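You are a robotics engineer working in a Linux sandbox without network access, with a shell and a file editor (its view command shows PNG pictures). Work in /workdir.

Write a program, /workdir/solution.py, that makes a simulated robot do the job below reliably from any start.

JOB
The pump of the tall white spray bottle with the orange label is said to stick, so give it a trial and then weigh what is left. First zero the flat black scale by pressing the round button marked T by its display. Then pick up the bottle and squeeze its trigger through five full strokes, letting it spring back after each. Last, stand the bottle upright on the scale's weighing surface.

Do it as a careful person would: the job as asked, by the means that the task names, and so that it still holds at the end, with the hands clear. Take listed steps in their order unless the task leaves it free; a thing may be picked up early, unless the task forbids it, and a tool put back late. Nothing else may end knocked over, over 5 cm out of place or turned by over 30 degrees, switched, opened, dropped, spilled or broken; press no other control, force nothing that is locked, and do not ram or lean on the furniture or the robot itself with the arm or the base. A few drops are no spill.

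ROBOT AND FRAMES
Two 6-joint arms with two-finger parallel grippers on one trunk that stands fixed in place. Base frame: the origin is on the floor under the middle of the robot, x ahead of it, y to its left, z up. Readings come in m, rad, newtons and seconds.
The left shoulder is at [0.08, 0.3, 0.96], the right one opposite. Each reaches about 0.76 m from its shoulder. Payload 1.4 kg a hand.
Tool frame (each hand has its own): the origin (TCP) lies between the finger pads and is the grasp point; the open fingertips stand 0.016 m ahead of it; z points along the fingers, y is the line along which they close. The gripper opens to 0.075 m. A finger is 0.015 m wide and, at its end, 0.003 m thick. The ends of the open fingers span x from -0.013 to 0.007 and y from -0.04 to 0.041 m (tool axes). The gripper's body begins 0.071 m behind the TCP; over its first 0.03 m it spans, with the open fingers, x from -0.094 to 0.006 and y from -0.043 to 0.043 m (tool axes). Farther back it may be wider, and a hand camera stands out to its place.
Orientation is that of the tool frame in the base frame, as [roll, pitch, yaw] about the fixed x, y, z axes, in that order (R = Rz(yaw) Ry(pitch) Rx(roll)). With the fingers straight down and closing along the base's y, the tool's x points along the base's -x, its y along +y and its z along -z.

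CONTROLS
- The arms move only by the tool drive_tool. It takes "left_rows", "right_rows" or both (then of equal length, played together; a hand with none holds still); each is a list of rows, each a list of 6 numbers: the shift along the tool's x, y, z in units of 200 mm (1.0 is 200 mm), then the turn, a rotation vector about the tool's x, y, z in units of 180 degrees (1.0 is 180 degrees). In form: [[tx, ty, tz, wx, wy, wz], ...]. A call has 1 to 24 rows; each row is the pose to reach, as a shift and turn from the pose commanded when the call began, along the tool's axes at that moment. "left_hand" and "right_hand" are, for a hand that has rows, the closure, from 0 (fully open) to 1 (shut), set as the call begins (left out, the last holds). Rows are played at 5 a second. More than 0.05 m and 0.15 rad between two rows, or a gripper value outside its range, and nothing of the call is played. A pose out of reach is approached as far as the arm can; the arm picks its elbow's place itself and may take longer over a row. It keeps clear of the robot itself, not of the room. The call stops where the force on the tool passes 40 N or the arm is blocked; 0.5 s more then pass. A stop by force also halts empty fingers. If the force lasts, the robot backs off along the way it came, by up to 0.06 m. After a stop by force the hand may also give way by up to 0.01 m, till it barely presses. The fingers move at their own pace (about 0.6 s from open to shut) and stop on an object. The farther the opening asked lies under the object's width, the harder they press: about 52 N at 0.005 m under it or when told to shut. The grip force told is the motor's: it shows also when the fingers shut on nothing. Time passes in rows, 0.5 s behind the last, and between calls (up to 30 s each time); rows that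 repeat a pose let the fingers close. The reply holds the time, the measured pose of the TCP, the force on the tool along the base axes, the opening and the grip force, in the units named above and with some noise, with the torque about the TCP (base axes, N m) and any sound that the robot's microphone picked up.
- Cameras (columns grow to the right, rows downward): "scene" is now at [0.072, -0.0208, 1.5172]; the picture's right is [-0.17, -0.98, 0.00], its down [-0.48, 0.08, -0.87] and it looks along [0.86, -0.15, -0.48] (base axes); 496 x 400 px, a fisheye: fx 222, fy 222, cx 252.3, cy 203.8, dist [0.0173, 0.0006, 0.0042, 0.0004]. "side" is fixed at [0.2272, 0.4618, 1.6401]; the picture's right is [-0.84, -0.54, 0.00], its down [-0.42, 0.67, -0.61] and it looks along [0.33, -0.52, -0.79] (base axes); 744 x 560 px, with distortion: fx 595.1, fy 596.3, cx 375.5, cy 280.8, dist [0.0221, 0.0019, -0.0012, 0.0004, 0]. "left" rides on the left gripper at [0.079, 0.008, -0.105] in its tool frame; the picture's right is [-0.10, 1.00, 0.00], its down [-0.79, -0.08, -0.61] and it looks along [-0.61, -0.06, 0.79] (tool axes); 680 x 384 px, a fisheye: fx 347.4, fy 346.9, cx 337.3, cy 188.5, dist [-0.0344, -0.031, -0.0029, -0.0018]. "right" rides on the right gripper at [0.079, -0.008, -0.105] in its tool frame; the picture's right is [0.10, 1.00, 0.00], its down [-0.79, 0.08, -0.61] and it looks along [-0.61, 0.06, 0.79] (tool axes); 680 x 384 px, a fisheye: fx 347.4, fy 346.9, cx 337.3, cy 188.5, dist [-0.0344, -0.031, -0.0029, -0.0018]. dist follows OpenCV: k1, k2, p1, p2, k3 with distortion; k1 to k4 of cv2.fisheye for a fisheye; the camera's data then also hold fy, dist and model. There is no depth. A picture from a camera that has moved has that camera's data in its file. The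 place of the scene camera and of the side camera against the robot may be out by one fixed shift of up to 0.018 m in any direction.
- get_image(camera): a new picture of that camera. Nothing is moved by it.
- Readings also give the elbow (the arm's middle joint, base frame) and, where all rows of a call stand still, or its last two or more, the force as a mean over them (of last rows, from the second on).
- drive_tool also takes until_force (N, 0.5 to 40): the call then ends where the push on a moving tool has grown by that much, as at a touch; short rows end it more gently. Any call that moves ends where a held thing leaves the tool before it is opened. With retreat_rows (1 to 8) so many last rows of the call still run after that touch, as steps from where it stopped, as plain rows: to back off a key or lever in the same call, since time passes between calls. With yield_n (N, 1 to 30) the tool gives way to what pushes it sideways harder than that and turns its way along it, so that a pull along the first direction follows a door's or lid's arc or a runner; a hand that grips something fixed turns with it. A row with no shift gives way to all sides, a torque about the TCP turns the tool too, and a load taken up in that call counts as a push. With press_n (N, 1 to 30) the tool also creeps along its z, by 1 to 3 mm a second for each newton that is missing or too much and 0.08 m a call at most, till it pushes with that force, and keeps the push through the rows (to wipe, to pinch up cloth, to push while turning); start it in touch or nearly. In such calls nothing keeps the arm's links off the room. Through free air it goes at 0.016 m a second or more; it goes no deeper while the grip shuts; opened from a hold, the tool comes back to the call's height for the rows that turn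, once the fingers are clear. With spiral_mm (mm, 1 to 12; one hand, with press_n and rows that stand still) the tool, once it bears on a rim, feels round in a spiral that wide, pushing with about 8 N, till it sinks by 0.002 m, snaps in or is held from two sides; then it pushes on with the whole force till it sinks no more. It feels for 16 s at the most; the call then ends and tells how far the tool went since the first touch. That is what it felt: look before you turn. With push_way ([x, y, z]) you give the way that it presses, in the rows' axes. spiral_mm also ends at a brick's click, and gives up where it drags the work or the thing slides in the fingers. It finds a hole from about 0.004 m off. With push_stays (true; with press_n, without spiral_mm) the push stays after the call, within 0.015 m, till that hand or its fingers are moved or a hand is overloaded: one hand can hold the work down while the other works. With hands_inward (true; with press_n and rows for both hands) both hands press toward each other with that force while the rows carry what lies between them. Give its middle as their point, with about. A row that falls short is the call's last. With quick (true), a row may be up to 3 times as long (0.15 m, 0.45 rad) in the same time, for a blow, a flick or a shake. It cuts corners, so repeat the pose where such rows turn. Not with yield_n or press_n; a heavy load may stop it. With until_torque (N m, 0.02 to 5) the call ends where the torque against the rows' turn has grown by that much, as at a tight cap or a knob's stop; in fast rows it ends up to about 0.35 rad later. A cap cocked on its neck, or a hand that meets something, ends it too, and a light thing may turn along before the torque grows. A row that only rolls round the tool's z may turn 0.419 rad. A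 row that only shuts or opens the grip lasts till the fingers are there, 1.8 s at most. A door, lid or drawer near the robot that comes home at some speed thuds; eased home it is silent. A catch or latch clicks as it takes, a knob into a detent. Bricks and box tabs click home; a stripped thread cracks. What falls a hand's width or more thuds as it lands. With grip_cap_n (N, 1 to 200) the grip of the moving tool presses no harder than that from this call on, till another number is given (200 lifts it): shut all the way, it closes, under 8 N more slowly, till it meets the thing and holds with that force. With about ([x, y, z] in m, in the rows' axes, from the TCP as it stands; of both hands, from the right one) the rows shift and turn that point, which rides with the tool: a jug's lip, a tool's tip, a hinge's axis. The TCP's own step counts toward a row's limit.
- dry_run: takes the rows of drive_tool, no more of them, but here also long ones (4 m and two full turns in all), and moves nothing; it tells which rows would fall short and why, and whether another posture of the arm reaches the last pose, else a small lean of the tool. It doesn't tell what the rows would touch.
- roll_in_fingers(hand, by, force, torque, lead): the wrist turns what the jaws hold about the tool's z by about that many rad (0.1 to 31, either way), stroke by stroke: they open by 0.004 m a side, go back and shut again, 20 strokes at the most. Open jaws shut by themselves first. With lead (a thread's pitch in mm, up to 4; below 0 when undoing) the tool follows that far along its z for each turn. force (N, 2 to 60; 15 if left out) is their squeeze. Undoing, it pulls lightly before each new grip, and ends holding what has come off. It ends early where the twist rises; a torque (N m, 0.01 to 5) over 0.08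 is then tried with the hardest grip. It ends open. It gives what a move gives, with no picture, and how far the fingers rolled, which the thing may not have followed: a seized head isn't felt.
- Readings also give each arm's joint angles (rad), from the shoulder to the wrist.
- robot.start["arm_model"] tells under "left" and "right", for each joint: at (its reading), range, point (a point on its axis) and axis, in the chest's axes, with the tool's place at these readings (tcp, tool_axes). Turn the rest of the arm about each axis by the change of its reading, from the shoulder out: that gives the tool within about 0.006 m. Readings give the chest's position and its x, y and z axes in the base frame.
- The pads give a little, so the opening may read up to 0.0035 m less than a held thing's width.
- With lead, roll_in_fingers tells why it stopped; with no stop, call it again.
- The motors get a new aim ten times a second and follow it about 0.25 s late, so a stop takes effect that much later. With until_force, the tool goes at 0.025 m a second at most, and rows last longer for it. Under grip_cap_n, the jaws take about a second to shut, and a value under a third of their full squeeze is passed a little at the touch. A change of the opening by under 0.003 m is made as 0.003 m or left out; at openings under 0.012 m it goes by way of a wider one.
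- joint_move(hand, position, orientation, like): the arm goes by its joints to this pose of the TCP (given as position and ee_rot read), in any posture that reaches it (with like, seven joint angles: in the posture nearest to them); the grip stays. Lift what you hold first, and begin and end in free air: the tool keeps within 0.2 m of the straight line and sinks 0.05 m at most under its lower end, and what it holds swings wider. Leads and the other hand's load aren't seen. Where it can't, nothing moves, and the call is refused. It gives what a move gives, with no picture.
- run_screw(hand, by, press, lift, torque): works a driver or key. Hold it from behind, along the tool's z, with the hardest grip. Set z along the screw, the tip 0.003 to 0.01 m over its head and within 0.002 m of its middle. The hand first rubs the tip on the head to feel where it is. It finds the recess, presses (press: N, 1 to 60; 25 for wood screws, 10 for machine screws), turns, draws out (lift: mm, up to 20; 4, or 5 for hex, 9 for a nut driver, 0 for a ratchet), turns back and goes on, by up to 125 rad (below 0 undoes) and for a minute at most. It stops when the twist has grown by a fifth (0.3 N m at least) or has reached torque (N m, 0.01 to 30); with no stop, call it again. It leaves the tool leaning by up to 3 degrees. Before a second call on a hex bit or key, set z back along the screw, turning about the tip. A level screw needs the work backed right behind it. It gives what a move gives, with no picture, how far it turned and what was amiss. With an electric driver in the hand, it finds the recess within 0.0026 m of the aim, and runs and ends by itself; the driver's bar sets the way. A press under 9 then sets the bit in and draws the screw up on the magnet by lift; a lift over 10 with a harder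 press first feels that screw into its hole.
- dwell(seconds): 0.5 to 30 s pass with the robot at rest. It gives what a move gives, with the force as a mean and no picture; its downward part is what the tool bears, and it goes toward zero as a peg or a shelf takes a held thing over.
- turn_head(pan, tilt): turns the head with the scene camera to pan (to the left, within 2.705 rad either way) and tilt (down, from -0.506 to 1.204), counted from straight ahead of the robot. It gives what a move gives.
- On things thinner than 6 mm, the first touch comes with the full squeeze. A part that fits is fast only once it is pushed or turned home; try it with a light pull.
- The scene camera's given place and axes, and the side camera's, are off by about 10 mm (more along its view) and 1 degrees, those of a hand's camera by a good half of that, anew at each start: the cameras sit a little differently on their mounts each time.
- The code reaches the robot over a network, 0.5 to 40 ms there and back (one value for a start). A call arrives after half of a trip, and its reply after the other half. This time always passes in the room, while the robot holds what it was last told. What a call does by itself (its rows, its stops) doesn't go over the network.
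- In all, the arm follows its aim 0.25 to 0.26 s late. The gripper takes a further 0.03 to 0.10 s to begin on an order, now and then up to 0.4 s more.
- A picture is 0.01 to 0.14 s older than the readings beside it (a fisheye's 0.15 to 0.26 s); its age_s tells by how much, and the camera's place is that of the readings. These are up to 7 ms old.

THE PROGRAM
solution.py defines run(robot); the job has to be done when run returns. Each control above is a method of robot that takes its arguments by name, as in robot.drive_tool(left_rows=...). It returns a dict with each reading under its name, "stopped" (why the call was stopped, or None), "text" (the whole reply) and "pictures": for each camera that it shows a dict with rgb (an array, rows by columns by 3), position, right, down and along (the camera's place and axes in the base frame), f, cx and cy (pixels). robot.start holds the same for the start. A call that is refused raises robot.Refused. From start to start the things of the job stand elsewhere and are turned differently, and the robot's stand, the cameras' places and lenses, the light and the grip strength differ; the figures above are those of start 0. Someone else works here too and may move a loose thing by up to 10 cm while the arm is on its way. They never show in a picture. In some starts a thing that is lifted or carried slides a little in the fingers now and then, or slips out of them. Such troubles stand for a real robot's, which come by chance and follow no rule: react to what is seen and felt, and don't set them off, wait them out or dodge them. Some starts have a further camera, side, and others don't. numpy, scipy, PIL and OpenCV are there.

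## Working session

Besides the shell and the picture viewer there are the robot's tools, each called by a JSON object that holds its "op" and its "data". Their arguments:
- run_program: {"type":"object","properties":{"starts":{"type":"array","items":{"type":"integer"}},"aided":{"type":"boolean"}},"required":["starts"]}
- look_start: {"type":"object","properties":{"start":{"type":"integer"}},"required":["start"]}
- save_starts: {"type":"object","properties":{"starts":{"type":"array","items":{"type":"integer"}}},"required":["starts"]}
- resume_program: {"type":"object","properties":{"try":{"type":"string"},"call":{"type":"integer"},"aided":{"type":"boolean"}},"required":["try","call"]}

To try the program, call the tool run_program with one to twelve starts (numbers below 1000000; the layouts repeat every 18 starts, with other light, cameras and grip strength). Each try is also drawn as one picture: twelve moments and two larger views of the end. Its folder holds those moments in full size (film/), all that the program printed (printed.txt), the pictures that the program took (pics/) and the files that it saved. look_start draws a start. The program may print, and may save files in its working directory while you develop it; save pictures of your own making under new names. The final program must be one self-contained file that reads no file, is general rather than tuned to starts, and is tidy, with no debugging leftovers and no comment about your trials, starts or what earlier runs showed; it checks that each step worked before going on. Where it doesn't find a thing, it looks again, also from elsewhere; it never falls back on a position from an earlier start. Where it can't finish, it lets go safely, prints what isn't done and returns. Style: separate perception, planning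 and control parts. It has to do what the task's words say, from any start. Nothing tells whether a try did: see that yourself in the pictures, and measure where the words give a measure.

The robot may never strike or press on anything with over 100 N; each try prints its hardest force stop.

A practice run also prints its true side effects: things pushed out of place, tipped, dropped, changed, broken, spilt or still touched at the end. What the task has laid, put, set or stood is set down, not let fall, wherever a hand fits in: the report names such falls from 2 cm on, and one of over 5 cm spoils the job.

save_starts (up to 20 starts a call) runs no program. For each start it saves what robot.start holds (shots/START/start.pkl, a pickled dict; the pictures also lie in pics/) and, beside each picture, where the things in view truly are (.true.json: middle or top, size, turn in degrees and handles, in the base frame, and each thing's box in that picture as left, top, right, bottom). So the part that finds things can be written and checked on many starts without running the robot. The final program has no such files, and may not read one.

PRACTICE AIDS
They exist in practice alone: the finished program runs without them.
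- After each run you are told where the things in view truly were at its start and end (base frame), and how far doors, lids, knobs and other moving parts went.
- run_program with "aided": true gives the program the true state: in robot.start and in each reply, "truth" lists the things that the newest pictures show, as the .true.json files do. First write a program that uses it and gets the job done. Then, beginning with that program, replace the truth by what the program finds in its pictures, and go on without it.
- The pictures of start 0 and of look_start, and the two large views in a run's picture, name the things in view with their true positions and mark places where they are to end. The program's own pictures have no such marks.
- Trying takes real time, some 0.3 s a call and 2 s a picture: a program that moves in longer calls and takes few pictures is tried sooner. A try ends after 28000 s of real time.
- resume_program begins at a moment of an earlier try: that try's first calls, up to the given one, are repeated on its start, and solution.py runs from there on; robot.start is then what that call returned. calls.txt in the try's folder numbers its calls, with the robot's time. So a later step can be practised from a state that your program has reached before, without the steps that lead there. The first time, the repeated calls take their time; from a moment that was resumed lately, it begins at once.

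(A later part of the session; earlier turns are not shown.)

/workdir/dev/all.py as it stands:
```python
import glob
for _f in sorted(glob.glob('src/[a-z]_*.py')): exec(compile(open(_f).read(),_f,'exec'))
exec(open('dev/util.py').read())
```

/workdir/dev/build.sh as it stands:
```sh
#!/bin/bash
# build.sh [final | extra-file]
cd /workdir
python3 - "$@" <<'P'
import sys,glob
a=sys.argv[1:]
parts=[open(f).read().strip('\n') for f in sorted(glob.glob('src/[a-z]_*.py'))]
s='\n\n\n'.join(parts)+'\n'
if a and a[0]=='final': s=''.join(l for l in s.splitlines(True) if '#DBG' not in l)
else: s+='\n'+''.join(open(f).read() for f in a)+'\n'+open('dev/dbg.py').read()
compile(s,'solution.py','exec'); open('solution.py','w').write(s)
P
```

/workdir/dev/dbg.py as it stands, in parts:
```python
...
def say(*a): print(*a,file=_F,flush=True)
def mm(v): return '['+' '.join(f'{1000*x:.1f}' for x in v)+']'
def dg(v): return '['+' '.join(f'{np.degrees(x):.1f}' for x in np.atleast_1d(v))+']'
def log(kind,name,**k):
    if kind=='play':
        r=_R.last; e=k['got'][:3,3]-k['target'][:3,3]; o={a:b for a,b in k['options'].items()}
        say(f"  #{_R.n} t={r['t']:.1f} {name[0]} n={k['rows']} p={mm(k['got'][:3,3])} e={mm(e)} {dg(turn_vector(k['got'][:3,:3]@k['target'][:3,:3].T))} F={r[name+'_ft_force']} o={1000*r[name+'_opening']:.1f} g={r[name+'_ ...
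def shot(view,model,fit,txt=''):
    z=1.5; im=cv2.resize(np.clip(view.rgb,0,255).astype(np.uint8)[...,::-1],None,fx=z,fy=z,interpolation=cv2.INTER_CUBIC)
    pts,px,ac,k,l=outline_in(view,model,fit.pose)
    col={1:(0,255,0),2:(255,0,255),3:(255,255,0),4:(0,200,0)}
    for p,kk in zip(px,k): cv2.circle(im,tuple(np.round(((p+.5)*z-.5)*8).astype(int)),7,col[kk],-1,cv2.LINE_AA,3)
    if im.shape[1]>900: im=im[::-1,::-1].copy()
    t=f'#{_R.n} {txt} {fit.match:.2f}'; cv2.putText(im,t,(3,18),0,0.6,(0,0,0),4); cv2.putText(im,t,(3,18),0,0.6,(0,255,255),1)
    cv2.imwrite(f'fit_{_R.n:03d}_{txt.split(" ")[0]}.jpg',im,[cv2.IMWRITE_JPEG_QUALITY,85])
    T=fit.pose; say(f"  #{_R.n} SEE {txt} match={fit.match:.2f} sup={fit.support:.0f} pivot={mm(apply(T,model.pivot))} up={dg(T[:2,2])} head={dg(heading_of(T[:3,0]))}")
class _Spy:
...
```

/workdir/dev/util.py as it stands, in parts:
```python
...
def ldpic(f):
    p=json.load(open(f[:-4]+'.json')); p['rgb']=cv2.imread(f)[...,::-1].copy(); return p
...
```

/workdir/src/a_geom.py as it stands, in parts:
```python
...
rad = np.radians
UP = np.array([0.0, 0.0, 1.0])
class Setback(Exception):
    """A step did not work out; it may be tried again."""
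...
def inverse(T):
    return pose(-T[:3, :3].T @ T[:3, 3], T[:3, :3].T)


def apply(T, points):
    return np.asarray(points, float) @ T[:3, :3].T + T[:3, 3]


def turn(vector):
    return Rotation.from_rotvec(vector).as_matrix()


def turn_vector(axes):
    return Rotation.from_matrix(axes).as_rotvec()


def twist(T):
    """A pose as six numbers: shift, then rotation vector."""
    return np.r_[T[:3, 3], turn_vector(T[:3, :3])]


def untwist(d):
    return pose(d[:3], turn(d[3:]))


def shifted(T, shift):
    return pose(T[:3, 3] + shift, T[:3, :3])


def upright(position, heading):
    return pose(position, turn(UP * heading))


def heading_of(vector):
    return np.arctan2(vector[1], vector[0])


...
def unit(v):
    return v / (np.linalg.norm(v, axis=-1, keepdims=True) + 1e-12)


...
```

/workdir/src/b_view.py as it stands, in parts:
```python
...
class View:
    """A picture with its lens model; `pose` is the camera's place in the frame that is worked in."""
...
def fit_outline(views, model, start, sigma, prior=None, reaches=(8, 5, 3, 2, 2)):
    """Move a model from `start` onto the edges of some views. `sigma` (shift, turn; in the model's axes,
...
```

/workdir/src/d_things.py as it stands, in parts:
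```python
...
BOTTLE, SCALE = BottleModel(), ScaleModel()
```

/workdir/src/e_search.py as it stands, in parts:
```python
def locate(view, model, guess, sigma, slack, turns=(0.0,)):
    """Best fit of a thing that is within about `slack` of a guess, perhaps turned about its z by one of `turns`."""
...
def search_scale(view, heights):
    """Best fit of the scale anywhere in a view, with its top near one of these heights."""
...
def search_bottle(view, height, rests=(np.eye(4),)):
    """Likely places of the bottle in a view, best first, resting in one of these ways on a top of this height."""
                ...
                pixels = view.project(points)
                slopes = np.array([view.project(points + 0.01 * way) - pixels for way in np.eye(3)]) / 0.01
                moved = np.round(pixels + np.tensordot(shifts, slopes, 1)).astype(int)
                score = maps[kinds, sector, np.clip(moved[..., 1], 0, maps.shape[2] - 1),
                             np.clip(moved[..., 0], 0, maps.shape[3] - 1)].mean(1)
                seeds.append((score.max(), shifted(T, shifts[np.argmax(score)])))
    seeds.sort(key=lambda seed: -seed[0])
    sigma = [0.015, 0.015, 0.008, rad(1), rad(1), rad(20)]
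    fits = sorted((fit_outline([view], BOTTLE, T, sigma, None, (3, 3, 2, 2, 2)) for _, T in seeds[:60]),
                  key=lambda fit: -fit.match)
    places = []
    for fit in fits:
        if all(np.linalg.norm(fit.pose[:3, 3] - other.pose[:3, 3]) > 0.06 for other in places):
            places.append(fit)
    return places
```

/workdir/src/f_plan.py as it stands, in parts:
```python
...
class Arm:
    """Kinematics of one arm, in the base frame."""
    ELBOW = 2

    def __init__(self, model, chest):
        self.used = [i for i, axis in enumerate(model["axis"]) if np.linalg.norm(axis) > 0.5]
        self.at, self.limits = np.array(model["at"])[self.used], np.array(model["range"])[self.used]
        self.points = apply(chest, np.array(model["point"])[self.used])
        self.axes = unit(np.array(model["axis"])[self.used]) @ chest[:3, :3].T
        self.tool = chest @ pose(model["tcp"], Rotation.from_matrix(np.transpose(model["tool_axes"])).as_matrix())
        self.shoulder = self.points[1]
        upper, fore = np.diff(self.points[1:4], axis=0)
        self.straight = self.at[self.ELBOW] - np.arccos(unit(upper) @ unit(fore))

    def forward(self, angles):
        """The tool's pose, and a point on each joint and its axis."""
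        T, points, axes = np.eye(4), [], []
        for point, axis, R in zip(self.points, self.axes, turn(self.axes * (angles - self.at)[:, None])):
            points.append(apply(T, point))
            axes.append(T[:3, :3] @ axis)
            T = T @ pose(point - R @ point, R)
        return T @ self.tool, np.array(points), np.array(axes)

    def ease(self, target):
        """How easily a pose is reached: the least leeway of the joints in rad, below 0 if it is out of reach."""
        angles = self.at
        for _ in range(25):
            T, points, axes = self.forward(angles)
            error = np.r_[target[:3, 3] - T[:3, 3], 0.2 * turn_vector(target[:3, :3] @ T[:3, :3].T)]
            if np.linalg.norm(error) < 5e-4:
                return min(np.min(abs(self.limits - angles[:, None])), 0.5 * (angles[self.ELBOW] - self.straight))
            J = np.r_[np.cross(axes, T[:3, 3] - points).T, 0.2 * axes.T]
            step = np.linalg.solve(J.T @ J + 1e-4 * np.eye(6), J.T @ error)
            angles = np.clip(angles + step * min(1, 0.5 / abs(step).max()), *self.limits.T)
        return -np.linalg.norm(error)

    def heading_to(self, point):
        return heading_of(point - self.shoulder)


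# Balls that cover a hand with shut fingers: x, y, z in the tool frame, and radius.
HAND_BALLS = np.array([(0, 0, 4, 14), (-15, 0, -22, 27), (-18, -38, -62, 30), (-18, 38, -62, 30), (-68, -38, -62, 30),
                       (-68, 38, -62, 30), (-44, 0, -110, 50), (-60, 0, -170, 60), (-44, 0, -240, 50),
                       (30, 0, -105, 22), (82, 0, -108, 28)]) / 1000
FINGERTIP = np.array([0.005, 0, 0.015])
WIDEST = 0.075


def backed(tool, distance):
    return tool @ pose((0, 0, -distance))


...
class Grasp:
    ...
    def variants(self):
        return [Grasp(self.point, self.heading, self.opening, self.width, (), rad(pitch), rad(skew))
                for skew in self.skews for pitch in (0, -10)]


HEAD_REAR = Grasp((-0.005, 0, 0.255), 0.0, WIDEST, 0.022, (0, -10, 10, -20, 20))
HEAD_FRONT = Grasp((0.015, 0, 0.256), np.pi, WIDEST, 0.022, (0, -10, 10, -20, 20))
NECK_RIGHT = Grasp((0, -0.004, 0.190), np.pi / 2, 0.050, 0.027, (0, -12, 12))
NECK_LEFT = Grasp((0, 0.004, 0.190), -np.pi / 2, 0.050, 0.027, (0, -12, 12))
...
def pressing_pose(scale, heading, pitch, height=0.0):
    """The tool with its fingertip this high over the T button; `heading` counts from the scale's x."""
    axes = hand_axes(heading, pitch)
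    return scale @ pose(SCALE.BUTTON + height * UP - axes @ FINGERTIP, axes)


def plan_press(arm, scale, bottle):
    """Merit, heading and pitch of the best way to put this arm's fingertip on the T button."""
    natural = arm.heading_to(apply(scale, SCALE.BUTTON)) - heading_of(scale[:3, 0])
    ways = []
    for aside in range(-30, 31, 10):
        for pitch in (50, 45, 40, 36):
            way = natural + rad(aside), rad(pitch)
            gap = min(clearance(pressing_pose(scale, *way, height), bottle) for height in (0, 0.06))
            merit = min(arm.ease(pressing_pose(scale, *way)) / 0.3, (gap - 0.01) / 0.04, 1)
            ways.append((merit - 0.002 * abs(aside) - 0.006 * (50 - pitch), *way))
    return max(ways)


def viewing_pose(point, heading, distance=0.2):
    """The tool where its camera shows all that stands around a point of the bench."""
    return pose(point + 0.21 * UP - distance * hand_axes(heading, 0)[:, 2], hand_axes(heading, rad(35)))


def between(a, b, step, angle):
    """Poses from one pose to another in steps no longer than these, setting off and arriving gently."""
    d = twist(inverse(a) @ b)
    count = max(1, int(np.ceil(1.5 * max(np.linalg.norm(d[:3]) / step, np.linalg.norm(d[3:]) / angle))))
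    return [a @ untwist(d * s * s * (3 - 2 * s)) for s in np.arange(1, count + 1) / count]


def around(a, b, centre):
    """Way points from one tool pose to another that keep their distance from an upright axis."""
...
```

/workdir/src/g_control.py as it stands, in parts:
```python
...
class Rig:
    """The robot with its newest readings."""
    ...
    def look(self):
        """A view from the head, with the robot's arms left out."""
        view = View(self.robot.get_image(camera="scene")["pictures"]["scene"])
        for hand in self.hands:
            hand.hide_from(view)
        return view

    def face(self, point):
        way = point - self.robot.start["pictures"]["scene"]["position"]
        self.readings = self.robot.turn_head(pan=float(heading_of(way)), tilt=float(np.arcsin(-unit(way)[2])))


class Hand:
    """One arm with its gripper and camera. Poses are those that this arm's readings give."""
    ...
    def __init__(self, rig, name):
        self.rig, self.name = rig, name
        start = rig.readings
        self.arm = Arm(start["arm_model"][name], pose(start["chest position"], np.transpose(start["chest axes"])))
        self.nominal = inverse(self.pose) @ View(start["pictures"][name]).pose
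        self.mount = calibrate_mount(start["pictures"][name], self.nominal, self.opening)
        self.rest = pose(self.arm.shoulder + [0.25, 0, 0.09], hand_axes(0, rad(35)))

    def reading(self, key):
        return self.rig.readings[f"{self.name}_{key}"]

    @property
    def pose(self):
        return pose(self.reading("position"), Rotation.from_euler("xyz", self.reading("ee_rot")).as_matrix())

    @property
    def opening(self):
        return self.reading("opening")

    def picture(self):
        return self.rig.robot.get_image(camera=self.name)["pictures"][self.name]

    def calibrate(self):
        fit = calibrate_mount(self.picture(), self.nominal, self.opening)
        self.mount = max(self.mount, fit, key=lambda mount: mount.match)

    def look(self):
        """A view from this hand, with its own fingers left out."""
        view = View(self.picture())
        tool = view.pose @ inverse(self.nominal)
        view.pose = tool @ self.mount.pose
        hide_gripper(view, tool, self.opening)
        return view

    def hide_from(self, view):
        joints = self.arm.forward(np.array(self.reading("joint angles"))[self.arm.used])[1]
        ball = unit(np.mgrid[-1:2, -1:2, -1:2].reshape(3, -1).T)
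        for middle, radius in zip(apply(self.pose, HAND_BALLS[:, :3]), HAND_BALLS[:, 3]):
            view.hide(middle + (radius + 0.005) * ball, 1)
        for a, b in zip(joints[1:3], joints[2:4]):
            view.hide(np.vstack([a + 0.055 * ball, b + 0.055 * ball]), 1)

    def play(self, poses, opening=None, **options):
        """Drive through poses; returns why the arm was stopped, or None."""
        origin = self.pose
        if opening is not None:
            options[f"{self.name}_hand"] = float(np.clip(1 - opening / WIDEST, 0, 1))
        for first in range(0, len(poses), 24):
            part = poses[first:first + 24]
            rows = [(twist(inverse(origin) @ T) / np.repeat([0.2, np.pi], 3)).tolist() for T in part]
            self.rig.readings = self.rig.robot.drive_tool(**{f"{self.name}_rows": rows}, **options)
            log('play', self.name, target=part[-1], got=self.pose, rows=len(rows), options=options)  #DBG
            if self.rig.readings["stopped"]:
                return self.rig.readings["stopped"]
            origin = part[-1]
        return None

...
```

View /workdir/v/a.png

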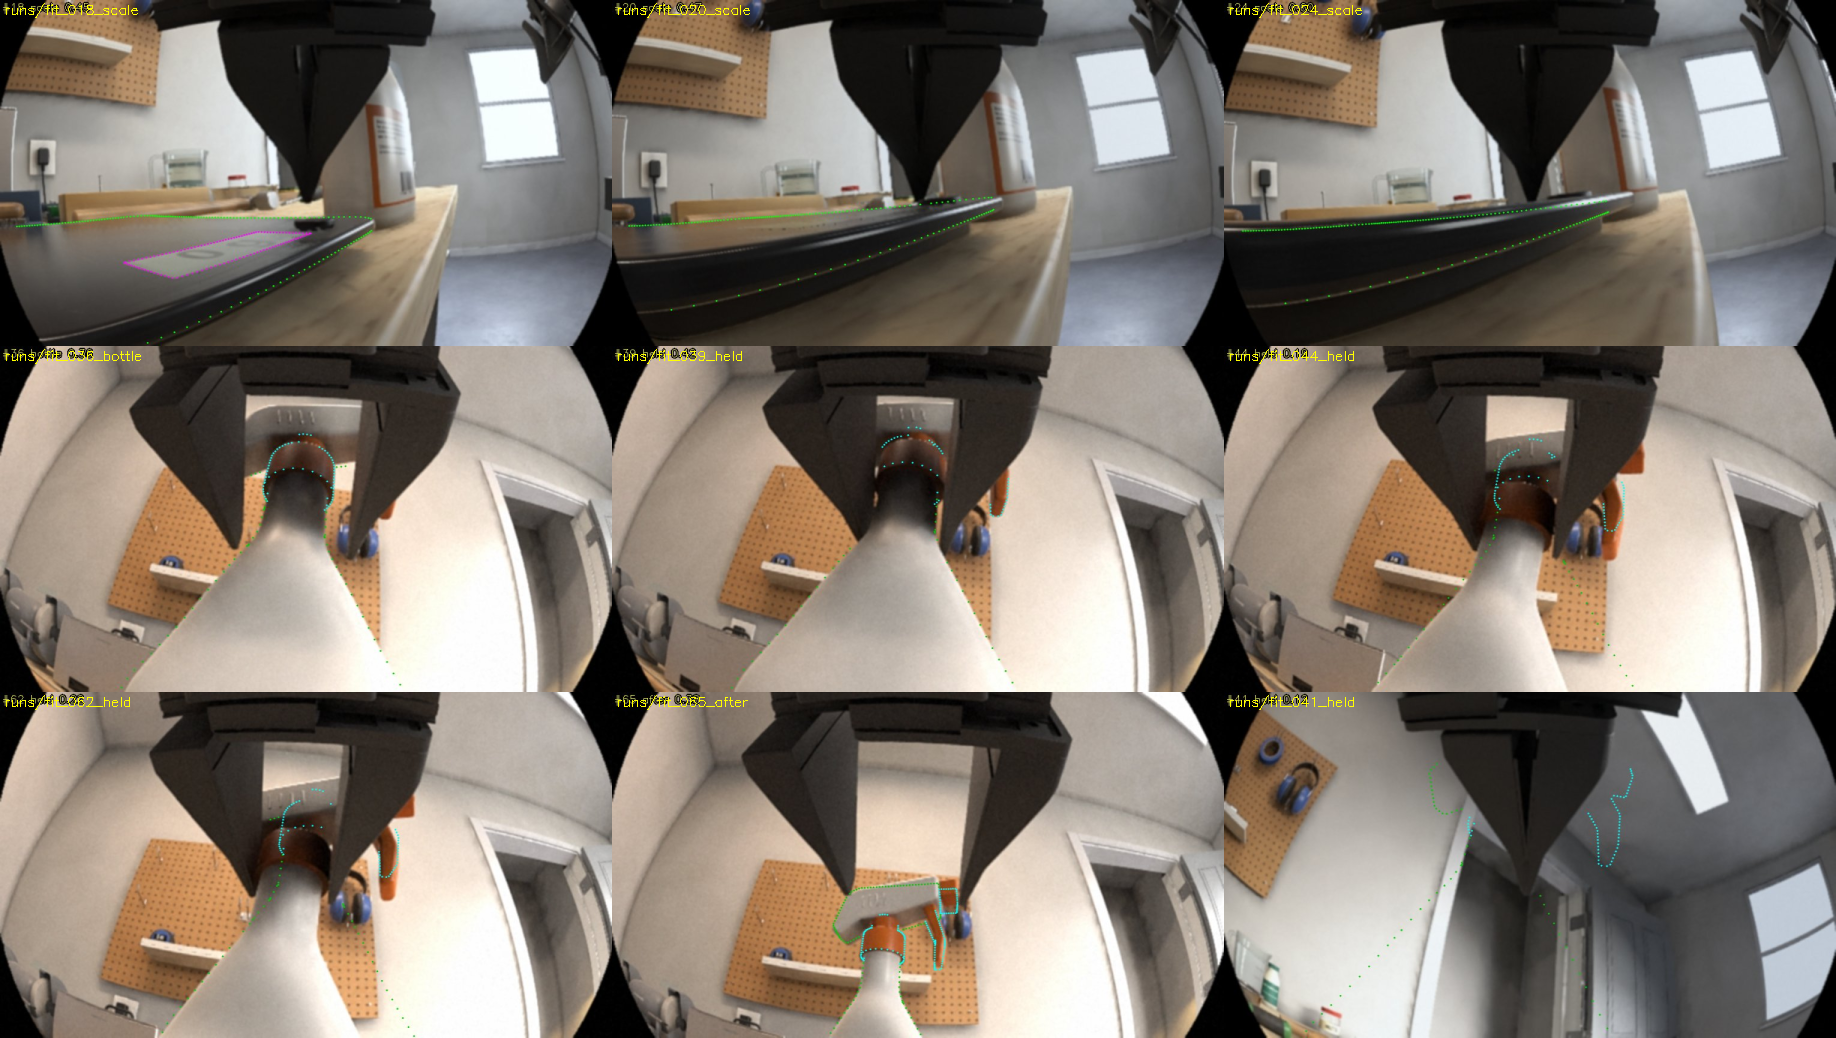

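```bash
cd /workdir
python3 - <<'E'
import pickle
C=pickle.load(open('runs/004_start7/calls.pkl','rb'))
print({k:v for k,v in C[17][2].items() if k!='text' and not k.startswith(('left_','right_'))}); print(C[17][2]['text'][:200])
s=open('src/f_plan.py').read()
a=s.index('    def forward(self, angles):'); b=s.index('    def heading_to')
s=s[:a]+'''    def forward(self, angles):
        """The tool's pose, its change with each joint (6 x 6), and a point on each joint."""
        T, points, axes = np.eye(4), [], []
        for point, axis, R in zip(self.points, self.axes, turn(self.axes * (angles - self.at)[:, None])):
            points.append(apply(T, point))
            axes.append(T[:3, :3] @ axis)
            T = T @ pose(point - R @ point, R)
        T = T @ self.tool
        return T, np.c_[np.cross(axes, T[:3, 3] - points), axes].T, np.array(points)

    def solve(self, target, angles):
        """Joint angles for a pose, sought from these, and by how much they miss it."""
        weights = np.repeat([1, 0.2], 3)
        for _ in range(25):
            T, J, _ = self.forward(angles)
            error = weights * np.r_[target[:3, 3] - T[:3, 3], turn_vector(target[:3, :3] @ T[:3, :3].T)]
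            if np.linalg.norm(error) < 2e-5:
                break
            J = J * weights[:, None]
            step = np.linalg.solve(J.T @ J + 2e-5 * np.eye(6), J.T @ error)
            angles = np.clip(angles + step * min(1, 0.5 / abs(step).max()), *self.limits.T)
        return angles, np.linalg.norm(error)

    def ease(self, target):
        """How easily a pose is reached: the least leeway of the joints in rad, below 0 if it is out of reach."""
        angles, miss = self.solve(target, self.at)
        leeway = min(np.min(abs(self.limits - angles[:, None])), 0.5 * (angles[self.ELBOW] - self.straight))
        return leeway if miss < 5e-4 else -miss

    def effort(self, angles, lift):
        """How far the joints' aims must lead them for the tool to push upward with this force."""
        return self.forward(angles)[1][2] * lift / self.STIFFNESS

'''+s[b:]
s=s.replace('''    ELBOW = 2
''','''    ELBOW = 2
    STIFFNESS = np.array([80, 80, 80, 10, 10, 10])      # N m per rad
''')
s=s.replace("for pitch in (50, 45, 40, 36):","for pitch in (55, 50, 46, 43):").replace("0.006 * (50 - pitch)","0.02 * (55 - pitch)")
open('src/f_plan.py','w').write(s)
s=open('src/g_control.py').read()
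a=s.index('    def play(self')
s=s[:a]+'''    def play(self, poses, lift=None, opening=None, trim=None):
        """Drive the tool through poses while the force with which it lifts changes to `lift`. The joints' aims lead
        by what that force takes, and by `trim`: by default, whatever else they lead by now."""
        lifts = np.linspace(self.lift, self.lift if lift is None else lift, len(poses) + 1)[1:]
        trim = self.trim if trim is None else trim
        angles, aims = self.angles, []
        for target, force in zip(poses, lifts):
            angles, miss = self.arm.solve(target, angles)
            if miss > 0.003:
                raise Setback(f"a pose is out of the {self.name} arm's reach")
            aim = np.clip(angles + trim + self.arm.effort(angles, force), *self.arm.limits.T)
            aims += divided(aims[-1] if aims else self.aim, self.arm.forward(aim)[0], 0.045, 0.14)
        aims.append(aims[-1])
        self.lift = lifts[-1]
        grip = {} if opening is None else {f"{self.name}_hand": float(np.clip(1 - opening / WIDEST, 0, 1))}
        for first in range(0, len(aims), 24):
            part = aims[first:first + 24]
            rows = [(twist(inverse(self.aim) @ T) / np.repeat([0.2, np.pi], 3)).tolist() for T in part]
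            self.rig.readings = self.rig.robot.drive_tool(**{f"{self.name}_rows": rows}, **grip)
            self.aim = part[-1]
            log('play', self.name, target=poses[-1], got=self.pose, rows=len(rows), options=f'{opening or ""} lift={self.lift:.1f} trim={dg(self.trim)}')  #DBG
            if self.rig.readings["stopped"]:
                self.aim, self.lift = self.pose, 0.0
                raise Setback(f"the {self.name} arm was stopped: {self.rig.readings['stopped']}")

    def move(self, *targets, pace=FREE, **options):
        poses = [self.pose]
        for target in targets:
            poses += between(poses[-1], target, *pace)
        self.play(poses[1:], **options)

    def settle(self, target, within=0.002, pace=CAREFUL):
        """Move to a pose, and make up for what the soft joints fall short."""
        for _ in range(4):
            error = twist(inverse(self.pose) @ target)
            if np.linalg.norm(error[:3]) < within and np.linalg.norm(error[3:]) < rad(1) + 5 * within:
                return
            self.move(target, pace=pace)

    def grip(self, opening):
        self.play([self.pose] * 2, opening=opening)
'''
s=s.replace('''        self.rest = pose''','''        self.aim, self.lift = self.pose, 0.0
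        self.rest = pose''').replace('''    @property
    def opening(self):''','''    @property
    def angles(self):
        return self.arm.solve(self.pose, np.array(self.reading("joint angles"))[self.arm.used])[0]

    @property
    def trim(self):
        """How far the joints' aims lead them, beyond what the force of lifting explains."""
        angles = self.angles
        return self.arm.solve(self.aim, angles)[0] - angles - self.arm.effort(angles, self.lift)

    @property
    def opening(self):''').replace('''self.arm.forward(np.array(self.reading("joint angles"))[self.arm.used])[1]''','self.arm.forward(self.angles)[2]')
open('src/g_control.py','w').write(s)
s=open('src/f_plan.py').read()
s=s.replace('''def between(a, b, step, angle):
    """Poses from one pose to another in steps no longer than these, setting off and arriving gently."""
    d = twist(inverse(a) @ b)
    count = max(1, int(np.ceil(1.5 * max(np.linalg.norm(d[:3]) / step, np.linalg.norm(d[3:]) / angle))))
    return [a @ untwist(d * s * s * (3 - 2 * s)) for s in np.arange(1, count + 1) / count]
''','''def divided(a, b, step, angle, timing=lambda s: s):
    """Poses from one pose to another, in steps that are on average no longer than these."""
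    d = twist(inverse(a) @ b)
    count = max(1, int(np.ceil(max(np.linalg.norm(d[:3]) / step, np.linalg.norm(d[3:]) / angle))))
    return [a @ untwist(d * timing(s)) for s in np.arange(1, count + 1) / count]


def between(a, b, step, angle):
    """The same, setting off and arriving gently."""
    return divided(a, b, step / 1.5, angle / 1.5, lambda s: s * s * (3 - 2 * s))
''')
open('src/f_plan.py','w').write(s)
s=open('dev/dbg.py').read()
s=s.replace("o={a:b for a,b in k['options'].items()}","o=k['options']").replace("[l for l in r['text'].split('\\n') if 'sound' in l.lower() or 'hear' in l.lower()] or ''","*[l for l in r['text'].split('\\n') if 'hear' in l.lower() or 'short' in l.lower()]")
open('dev/dbg.py','w').write(s)
E
cp runs/004_start7/fit_006_bottle.jpg v/a.jpg; python3 - <<'E'
exec(open('/workdir/dev/all.py').read())
v=View(ldpic('runs/004_start7/pics/007_scene.png'))
for f in search_bottle(v,0.853)[:4]: print(f.match,f.support,f.pose[:3,3])
E
```

```text
{'stopped': None, 't': 25.6, "left joints allow a turn about the tool's z of": [2.094, -2.094], 'chest position': [-0.0002, 0.0001, 0.9601], 'chest axes': [[1.0, 0.0, 0.0001], [0.0, 1.0, 0.0], [-0.0001, 0.0, 1.0]], 'head pan, tilt': [-0.031, 0.819], 'heard': 'click'}
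t: 25.6
left_position: [0.5825, 0.0006, 0.8885]
left_ee_rot: [-3.093, 0.684, 2.641]
left_ft_force: [4.0, -2.6, 4.9]
left_mean force: [4.68, -2.02, 4.65]
left_wrist_torque: [0.1, 0.03, 0.02]
left_openi
0.3549456103160053 104.44135883942732 [ 0.636 -0.124  0.854]
0.17801111636202324 49.54037095473771 [ 0.583 -0.531  0.851]
0.172128762491433 56.26217403411509 [0.569 0.099 0.851]
0.1713704753466112 57.19941851519968 [ 0.429 -0.478  0.853]
```

View /workdir/v/a.jpg

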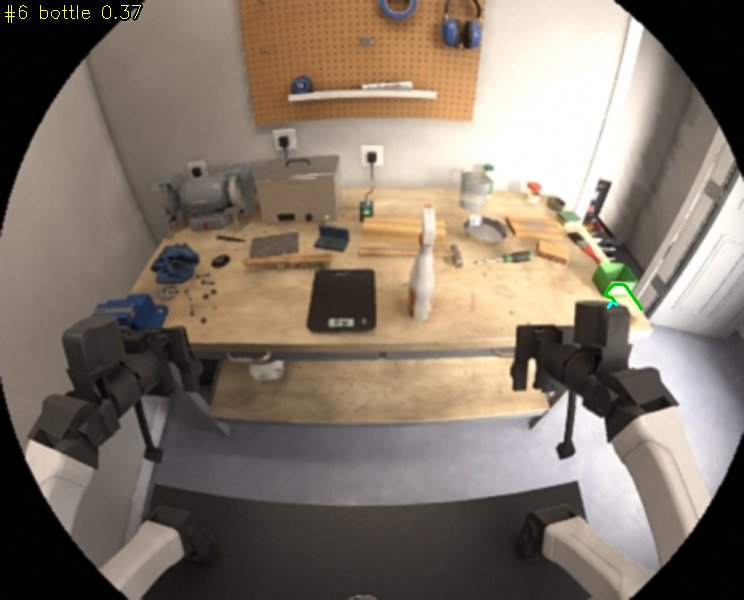

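```bash
cd /workdir && python3 - <<'E'
s=open('src/e_search.py').read()
s=s.replace('''    fits = sorted((fit_outline([view], BOTTLE, T, sigma, None, (3, 3, 2, 2, 2)) for _, T in seeds[:60]),
                  key=lambda fit: -fit.match)
    places = []
    for fit in fits:
''','''    fits = [fit_outline([view], BOTTLE, T, sigma, None, (3, 3, 2, 2, 2)) for _, T in seeds[:60]]
    for fit in fits:
        whole = 0.7 * view.focal[0] / np.linalg.norm(apply(fit.pose, BOTTLE.pivot) - view.pose[:3, 3])
        fit.match = min(fit.match, fit.support / whole)
    places = []
    for fit in sorted(fits, key=lambda fit: -fit.match):
''')
open('src/e_search.py','w').write(s)
s=open('src/g_control.py').read()
s+='''
    def weigh(self):
        """Book what the joints give way by as the force of lifting."""
        per_newton = self.arm.effort(self.angles, 1.0)
        self.lift += self.trim @ per_newton / (per_newton @ per_newton)
'''
open('src/g_control.py','w').write(s)
s=open('dev/dbg.py').read()
s=s.replace('''head={dg(heading_of(T[:3,0]))}")''','''head={dg(heading_of(T[:3,0]))}",*[f"TRUE {t['centre']} yaw {(t['yaw']+360)%360-180:.0f} tilt {t['tilt']} foot {t['foot_top_z'][0]}" for t in _R.all[-1][2].get('truth',[]) if t['name']=='spray bottle' and model is BOTTLE])''')
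open('dev/dbg.py','w').write(s)
E
cat > dev/e4.py <<'E'
def level(T): return upright(T[:3,3],heading_of(T[:3,0]))
def run(robot):
    rig=Rig(robot); L,R=rig.hands
    for h in rig.hands: h.move(h.rest)
    for h in rig.hands: h.calibrate()
    rig.face(np.array([0.65,-0.05,0.9]))
    v=rig.look(); s=search_scale(v,(0.78,0.86,0.94)); shot(v,SCALE,s,'scale')
    b=search_bottle(v,s.pose[2,3]-0.018)[0]; shot(v,BOTTLE,b,'bottle')
    S,B=level(s.pose),level(b.pose)
    m,*way=plan_press(L.arm,S,B); say('press',m,dg(way))
    sig=[0.02]*3+[rad(3)]*3
    T=pressing_pose(S,*way,0.06); T=shifted(T,-0.05*unit(T[:3,2]*[1,1,0]))
    L.move(T,opening=0); L.settle(T,0.01)
    for hgt,slack in((0.03,0.04),(0.012,0.015),(0.003,0.006),(None,0.004)):
        v=L.look(); f=locate(v,SCALE,S,sig,slack); shot(v,SCALE,f,'scale'); S=f.pose
        say('tip',mm(apply(inverse(S)@L.pose,FINGERTIP)-SCALE.BUTTON))
        if hgt: L.settle(pressing_pose(S,*way,hgt),0.002)
    def seen():
        v=L.look(); f=locate(v,SCALE,S,sig,0.005); shot(v,SCALE,f,'scale')
        say('tip',mm(apply(inverse(f.pose)@L.pose,FINGERTIP)-SCALE.BUTTON))
    trim=L.trim
    for n in (3,6,10,16):
        L.play([pressing_pose(S,*way,0)]*4,lift=-n,trim=trim); seen()
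    L.play([pressing_pose(S,*way,0)]*5,lift=0,trim=trim)
    L.move(pressing_pose(S,*way,0.04),pace=Hand.CAREFUL,trim=trim); seen()
    L.move(shifted(L.pose,[-0.05,0,0.05]),L.rest,opening=WIDEST)
    sigb=[0.02]*3+[rad(3),rad(3),rad(10)]
    R.move(viewing_pose(B[:3,3],R.arm.heading_to(B[:3,3])))
    v=R.look(); f=locate(v,BOTTLE,B,sigb,0.04,rad(np.arange(0,360,45))); shot(v,BOTTLE,f,'survey'); B=f.pose
    if f.match<0.25: return
    opts=[(min(R.arm.ease(B@g.tool),0.3)-0.2*abs(g.skew)-0.1*abs(g.pitch),g) for G in(HEAD_REAR,HEAD_FRONT,NECK_LEFT,NECK_RIGHT) for g in G.variants()]
    m,g=max(opts,key=lambda o:o[0]); say('grasp',m,dg([g.heading,g.skew,g.pitch]))
    for dz in ((0,) if g.opening>0.06 else (0,-0.008,0.007)):
        tool=shifted(g.tool,dz*UP)
        R.move(*around(R.pose,backed(B@tool,0.12),B[:3,3]),opening=g.opening)
        for d,slack in((0.055,0.025),(0.02,0.012),(0,0.006),(None,0.005)):
            v=R.look(); f=locate(v,BOTTLE,B,sigb,slack); shot(v,BOTTLE,f,'bottle'); B=f.pose
            say('tcp in bottle',mm((inverse(B)@R.pose)[:3,3]),dg(turn_vector((inverse(B@tool)@R.pose)[:3,:3])))
            if d is not None: R.settle(backed(B@tool,d))
        def held():
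            nonlocal G
            v=R.look(); f=locate(v,BOTTLE,R.pose@G,sigb,0.02); shot(v,BOTTLE,f,'held'); G=inverse(R.pose)@f.pose
            say('tcp in bottle',mm(inverse(G)[:3,3]),dg(turn_vector((inverse(tool)@inverse(G))[:3,:3])))
        G=inverse(R.pose)@B
        R.grip(0); held(); z0=R.pose; trim=R.trim
        R.play([z0]*4,lift=4); 
        R.settle(shifted(z0,0.012*UP),0.004); held()
        R.settle(shifted(z0,0.04*UP),0.004); R.weigh(); held()
        T=B@inverse(G)
        R.settle(shifted(T,0.005*UP),0.003); held()
        R.play([T]*5,lift=-1,trim=trim); R.play([T]*2,lift=0,trim=trim); held()
        R.grip(g.opening); R.move(backed(R.pose,0.1),pace=Hand.CAREFUL)
        v=R.look(); f=locate(v,BOTTLE,B,sigb,0.02); shot(v,BOTTLE,f,'after'); B=f.pose
E
dev/build.sh dev/e4.py
```

```text
(no output)
```

{"op": "run_program", "data": {"starts": [0,7], "aided": true}}

```text
start 0: the program ran to its end; ended at 133 s after 135 calls; force stops 0; side effects: none; picture: runs/005_start0/film.png
truly, at the start (base frame, m): parts scale tare button middle [0.579, 0.045, 0.879], slid to -0.0 (shut 0.0, open 0.002); spray bottle middle [0.587, -0.079, 0.995], turned 82.0 degrees; spray bottle trigger middle [0.582, -0.116, 1.085], turned to -0.0 degrees (shut 0.0, open 20.0); parts scale pan top [0.683, 0.1, 0.878], turned -90.0 degrees; big nut middle [0.6, 0.48, 0.864], turned -50.0 degrees; parts scale middle [0.665, 0.1, 0.869], turned -90.0 degrees; long bolt middle [0.641, 0.531, 0.865], turned 20.0 degrees; big nut middle [0.692, 0.505, 0.864], turned -70.0 degrees; big nut middle [0.71, 0.485, 0.864], turned -90.0 degrees; long bolt middle [0.697, 0.568, 0.865], turned -138.0 degrees; right workbench drawer middle [0.779,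 -0.369, 0.735], slid to 0.0 (shut 0.0, open 0.544); wire brush middle [0.806, 0.27, 0.88], turned -88.0 degrees; long bolt middle [0.748, 0.518, 0.865], turned -98.0 degrees; left workbench drawer middle [0.779, 0.369, 0.735], slid to 0.0 (shut 0.0, open 0.544); vice jaw middle [0.535, 0.7, 0.93], slid to 0.0 (shut 0.0, open 0.08); cross screwdriver middle [0.825, -0.38, 0.875], turned 98.0 degrees
truly, at the end (base frame, m): parts scale tare button middle [0.579, 0.045, 0.879], slid to -0.0 (shut 0.0, open 0.002); spray bottle middle [0.576, -0.065, 0.995], turned 71.0 degrees; spray bottle trigger middle [0.564, -0.099, 1.085], turned to -0.0 degrees (shut 0.0, open 20.0); parts scale pan top [0.683, 0.1, 0.878], turned -90.0 degrees; parts scale middle [0.665, 0.1, 0.869], turned -90.0 degrees; big nut middle [0.6, 0.48, 0.864], turned -50.0 degrees; hammer middle [0.848, -0.09, 0.876], turned -93.0 degrees; long bolt middle [0.641, 0.531, 0.865], turned 20.0 degrees
truly, parts that move: parts scale tare button slides from 0 (shut) to 2 (open) mm: -0 at the start, -0 to 2 on the way, -0 at the end; spray bottle trigger turns from 0 (shut) to 20 (open) degrees: -0 at the start, -0 to -0 on the way, -0 at the end; right workbench drawer slides from 0 (shut) to 544 (open) mm: 0 at the start, 0 to 0 on the way, 0 at the end; left workbench drawer slides from 0 (shut) to 544 (open) mm: 0 at the start, 0 to 0 on the way, 0 at the end; vice jaw slides from 0 (shut) to 80 (open) mm: 0 at the start, 0 to 0 on the way, 0 at the end; vice screw bar turns from 0 (shut) to 200 (open) degrees: 0 at the start, 0 to 0 on the way, 0 at the end; bracket bolt turns from 0 (shut) to 200 (open) degrees: 0 at the start, 0 to 0 on the way, 0 at the end; started nail slides from 0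 (shut) to 24 (open) mm: 0 at the start, 0 to 0 on the way, 0 at the end
calls 135 t=133 cpu=8

start 7: the program crashed; ended at 34 s after 29 calls; force stops 0; side effects: scale tare is still touched; picture: runs/005_start7/film.png
truly, at the start (base frame, m): parts scale tare button middle [0.579, -0.005, 0.879], slid to -0.0 (shut 0.0, open 0.002); spray bottle middle [0.643, -0.144, 0.995], turned 175.0 degrees; spray bottle trigger middle [0.68, -0.148, 1.085], turned to -0.0 degrees (shut 0.0, open 20.0); parts scale pan top [0.683, 0.05, 0.878], turned -90.0 degrees; big nut middle [0.6, 0.43, 0.864], turned -50.0 degrees; long bolt middle [0.641, 0.481, 0.865], turned 20.0 degrees; big nut middle [0.692, 0.455, 0.864], turned -70.0 degrees; big nut middle [0.71, 0.435, 0.864], turned -90.0 degrees; vice screw bar middle [0.46, 0.65, 0.906], turned to 0.0 degrees (shut 0.0, open 200.0); parts scale middle [0.665, 0.05, 0.869], turned -90.0 degrees; long bolt middle [0.697, 0.518, 0.865], turned -138.0 degrees; vice jaw middle [0.535, 0.65, 0.93], slid to 0.0 (shut 0.0, open 0.08); long bolt middle [0.748, 0.468, 0.865], turned -98.0 degrees; left workbench drawer middle [0.779, 0.319, 0.735], slid to 0.0 (shut 0.0, open 0.544); right workbench drawer middle [0.779, -0.419, 0.735], slid to 0.0 (shut 0.0, open 0.544); wire brush middle [0.806, 0.22, 0.88], turned -88.0 degrees
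truly, at the end (base frame, m): parts scale tare button middle [0.579, -0.005, 0.878], slid to 0.0008 (shut 0.0, open 0.002); spray bottle middle [0.643, -0.144, 0.995], turned 175.0 degrees; spray bottle trigger middle [0.68, -0.148, 1.085], turned to -0.0 degrees (shut 0.0, open 20.0); parts scale pan top [0.683, 0.05, 0.878], turned -90.0 degrees; parts scale middle [0.665, 0.05, 0.869], turned -90.0 degrees; wire brush middle [0.806, 0.22, 0.88], turned -88.0 degrees; bracket bolt middle [0.907, 0.102, 0.882], turned to 0.0 degrees (shut 0.0, open 200.0); hammer middle [0.848, -0.14, 0.876], turned -93.0 degrees; clamp bracket middle [0.915, 0.1, 0.885], turned -107.0 degrees; started nail middle [0.96, -0.07, 0.911], slid to 0.0 (shut 0.0, open 0.024); pine batten middle [0.955, -0.13, 0.882], turned -95.0 degrees; left workbench drawer middle [0.779, 0.319, 0.735], slid to 0.0 (shut 0.0, open 0.544); started screw middle [0.95, -0.19, 0.902], turned to 0.0 degrees (shut 0.0, open 1656.0); big nut middle [0.6, 0.43, 0.864], turned -50.0 degrees
truly, parts that move: parts scale tare button slides from 0 (shut) to 2 (open) mm: -0 at the start, -0 to 2 on the way, 0.8 at the end; spray bottle trigger turns from 0 (shut) to 20 (open) degrees: -0 at the start, -0 to -0 on the way, -0 at the end; vice screw bar turns from 0 (shut) to 200 (open) degrees: 0 at the start, 0 to 0 on the way, 0 at the end; vice jaw slides from 0 (shut) to 80 (open) mm: 0 at the start, 0 to 0 on the way, 0 at the end; left workbench drawer slides from 0 (shut) to 544 (open) mm: 0 at the start, 0 to 0 on the way, 0 at the end; right workbench drawer slides from 0 (shut) to 544 (open) mm: 0 at the start, 0 to 0 on the way, 0 at the end; bracket bolt turns from 0 (shut) to 200 (open) degrees: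 0 at the start, 0 to 0 on the way, 0 at the end; started nail slides from 0 (shut) to 24 (open) mm: 0 at the start, 0 to 0 on the way, 0 at the end
calls 29 t=34 cpu=5
Traceback (most recent call last):
  File "solution.py", line 899, in run
    try: _run(_R)
         ~~~~^^^^
  File "solution.py", line 836, in run
    L.move(pressing_pose(S,*way,0.04),pace=Hand.CAREFUL,trim=trim); seen()
    ~~~~~~^^^^^^^^^^^^^^^^^^^^^^^^^^^^^^^^^^^^^^^^^^^^^^^^^^^^^^^^
  File "solution.py", line 794, in move
    self.play(poses[1:], **options)
    ~~~~~~~~~^^^^^^^^^^^^^^^^^^^^^^
  File "solution.py", line 774, in play
    raise Setback(f"a pose is out of the {self.name} arm's reach")
<run_path>.Setback: a pose is out of the left arm's reach
```

```bash
cd /workdir && cat > dev/lg.sh <<'E'
#!/bin/bash
# lg.sh dir from to : compact log
awk -v a=$2 -v b=$3 '{ if (match($1,/^#[0-9]+/)) n=substr($1,2)+0; if (n>=a && n<=b) print }' /workdir/runs/$1/log.txt | sed -E 's/^ +//; s/ t=[0-9.]+//; s/ n=[0-9]+//; s/ +$//; s/, /,/g; s/  +/ /g' | cut -c1-${4:-200}
E
chmod +x dev/lg.sh; dev/lg.sh 005_start0 13 28; echo; dev/lg.sh 005_start7 14 40
```

```text
#13 l p=[576.5 50.6 896.1] e=[-1.2 -1.0 -1.7] [-0.0 0.3 -0.0] F=[1.6,0.2,1.3] o=0.0 g=40.1 lift=0.0 trim=[0.1 0.3 0.9 -1.1 -0.1 0.4]
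#14 l p=[576.4 50.6 893.9] e=[-1.3 -1.0 -3.9] [0.0 0.2 -0.1] F=[2.1,0.2,1.8] o=0.0 g=40.3 lift=0.0 trim=[-0.0 0.2 0.3 -0.5 -0.1 0.3]
#15 l p=[576.2 51.6 894.1] e=[-1.5 -0.0 -3.7] [0.1 0.5 0.0] F=[-5.3,1.7,-1.2] o=0.0 g=40.3 lift=0.0 trim=[-0.1 -0.0 0.1 -0.5 -0.1 0.2]
#16 SEE scale match=0.60 sup=1192 pivot=[581.5 46.8 872.5] up=[4.2 0.8] head=[-0.1]
tip [-3.0 -1.9 7.2]
#17 l p=[578.9 52.6 894.4] e=[0.1 -0.9 4.8] [-0.2 -0.2 0.2] F=[-2.4,1.3,0.6] o=0.0 g=40.5 lift=0.0 trim=[-0.2 0.4 0.2 -0.7 -0.1 -0.2]
#18 l p=[580.3 52.8 893.3] e=[1.5 -0.7 3.7] [-0.2 -0.7 -0.1] F=[-4.7,1.6,-0.5] o=0.0 g=40.1 lift=0.0 trim=[-0.2 0.8 0.1 -0.2 -0.2 -0.1]
#19 l p=[580.2 53.5 890.5] e=[1.4 0.0 0.9] [-0.1 -0.1 -0.1] F=[5.8,-2.8,2.1] o=0.0 g=40.2 lift=0.0 trim=[-0.1 0.6 0.6 -0.4 -0.0 -0.0]
#20 SEE scale match=0.58 sup=1148 pivot=[582.8 47.7 873.0] up=[4.0 0.8] head=[0.2]
tip [0.2 -0.9 3.5]
#21 l p=[582.5 53.4 886.6] e=[2.8 -0.9 -0.4] [-0.4 -0.9 -0.3] F=[-2.2,0.7,3.3] o=0.0 g=40.4 lift=-3.0 trim=[-0.0 0.4 0.3 0.8 0.3 0.2] heard: click
#22 SEE scale match=0.55 sup=1118 pivot=[581.9 48.5 871.6] up=[4.4 0.5] head=[0.3]
tip [3.7 -1.9 1.3]
#23 l p=[581.5 53.7 886.0] e=[1.8 -0.6 -1.0] [-0.1 -0.6 -0.1] F=[3.5,-0.3,6.6] o=0.0 g=39.9 lift=-6.0 trim=[-0.1 0.5 0.3 0.5 -0.1 0.1]
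#24 SEE scale match=0.55 sup=1114 pivot=[581.5 48.2 871.1] up=[4.3 0.3] head=[0.3]
tip [3.1 -1.1 1.2]
#25 l p=[582.7 54.7 884.4] e=[3.0 0.4 -2.6] [0.0 -0.9 -0.0] F=[0.6,-0.6,10.9] o=0.0 g=39.8 lift=-10.0 trim=[-0.0 0.4 -0.1 0.9 -0.2 0.2]
#26 SEE scale match=0.55 sup=1114 pivot=[581.1 49.5 869.6] up=[4.6 -0.0] head=[0.5]
tip [4.8 -1.4 1.2]
#27 l p=[584.0 54.5 881.6] e=[4.3 0.2 -5.4] [0.1 -1.2 0.1] F=[1.8,0.3,14.9] o=0.0 g=40.2 lift=-16.0 trim=[-0.1 0.2 -0.4 1.6 -0.3 0.2]
#28 SEE scale match=0.16 sup=335 pivot=[580.8 54.6 871.6] up=[4.2 0.4] head=[0.2]
tip [6.8 -6.6 -3.6]

#14 l p=[575.1 2.6 893.5] e=[-5.5 0.2 -13.1] [1.2 1.9 0.0] F=[1.0,-0.9,0.4] o=0.0 g=40.5 lift=0.0 trim=[-0.2 0.1 -1.0 0.5 -0.4 -0.1]
#15 l p=[580.4 3.5 900.8] e=[-0.2 1.1 -5.8] [0.2 1.0 0.3] F=[2.5,-1.2,-0.5] o=0.0 g=40.5 lift=0.0 trim=[-0.1 -2.2 2.6 -1.8 -0.2 -0.4]
#16 l p=[580.2 2.8 904.7] e=[-0.4 0.4 -1.9] [-0.1 0.1 0.1] F=[-2.0,0.8,-2.3] o=0.0 g=40.9 lift=0.0 trim=[-0.0 -1.6 1.1 -0.9 -0.2 -0.5]
#17 SEE scale match=0.78 sup=1499 pivot=[582.6 1.4 874.1] up=[3.6 0.7] head=[-1.3]
tip [-0.1 -1.5 15.3]
#18 l p=[581.7 2.6 905.1] e=[1.8 -1.3 12.6] [-0.7 -1.4 -0.3] F=[-7.7,4.1,-0.5] o=0.0 g=40.9 lift=0.0 trim=[-0.1 -0.0 0.2 -0.1 -0.1 -0.2]
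#19 l p=[580.2 3.8 893.7] e=[0.3 -0.1 1.2] [0.0 -0.3 -0.1] F=[1.0,-1.3,1.2] o=0.0 g=40.3 lift=0.0 trim=[-0.1 0.2 -0.0 0.1 -0.1 0.0]
#20 SEE scale match=0.76 sup=1546 pivot=[583.0 1.8 874.1] up=[3.7 0.7] head=[-1.2]
tip [-0.1 -0.6 4.3]
#21 l p=[580.0 4.3 890.8] e=[-0.1 -0.0 1.4] [0.2 0.1 -0.0] F=[0.2,-0.3,3.3] o=0.0 g=40.4 lift=-3.0 trim=[-0.1 -0.5 1.7 -1.1 -0.2 0.1] heard: click
#22 SEE scale match=0.76 sup=1538 pivot=[583.0 2.5 873.5] up=[3.8 0.6] head=[-1.2]
tip [-0.3 -0.7 1.9]
#23 l p=[579.4 4.8 889.6] e=[-0.7 0.5 0.2] [0.2 0.0 -0.1] F=[-2.5,0.7,6.8] o=0.0 g=40.2 lift=-6.0 trim=[-0.1 0.4 -0.2 0.0 -0.3 0.1]
#24 SEE scale match=0.75 sup=1522 pivot=[582.5 2.8 872.3] up=[3.9 0.4] head=[-1.2]
tip [-0.3 -0.5 1.9]
#25 l p=[579.3 5.4 888.7] e=[-0.8 1.1 -0.7] [0.4 0.3 0.0] F=[-2.0,0.8,10.3] o=0.0 g=40.7 lift=-10.0 trim=[-0.1 -0.4 1.3 -0.9 -0.3 0.1]
#26 SEE scale match=0.76 sup=1536 pivot=[581.9 3.7 871.4] up=[4.0 0.2] head=[-1.1]
tip [0.1 -0.7 1.9]
#27 l p=[577.5 6.7 886.5] e=[-2.6 2.4 -2.9] [0.7 0.6 0.0] F=[-1.8,0.3,15.8] o=0.0 g=40.0 lift=-16.0 trim=[-0.1 0.4 -0.6 0.0 -0.4 0.2]
#28 SEE scale match=0.75 sup=1528 pivot=[580.1 5.0 869.6] up=[4.3 -0.2] head=[-1.2]
tip [0.1 -0.6 1.6]
#29 l p=[581.3 3.4 892.7] e=[1.2 -0.9 3.3] [-0.2 -0.2 0.1] F=[1.5,-0.9,2.3] o=0.0 g=40.9 lift=0.0 trim=[-0.1 -0.7 2.4 -1.2 -0.1 -0.1]
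```

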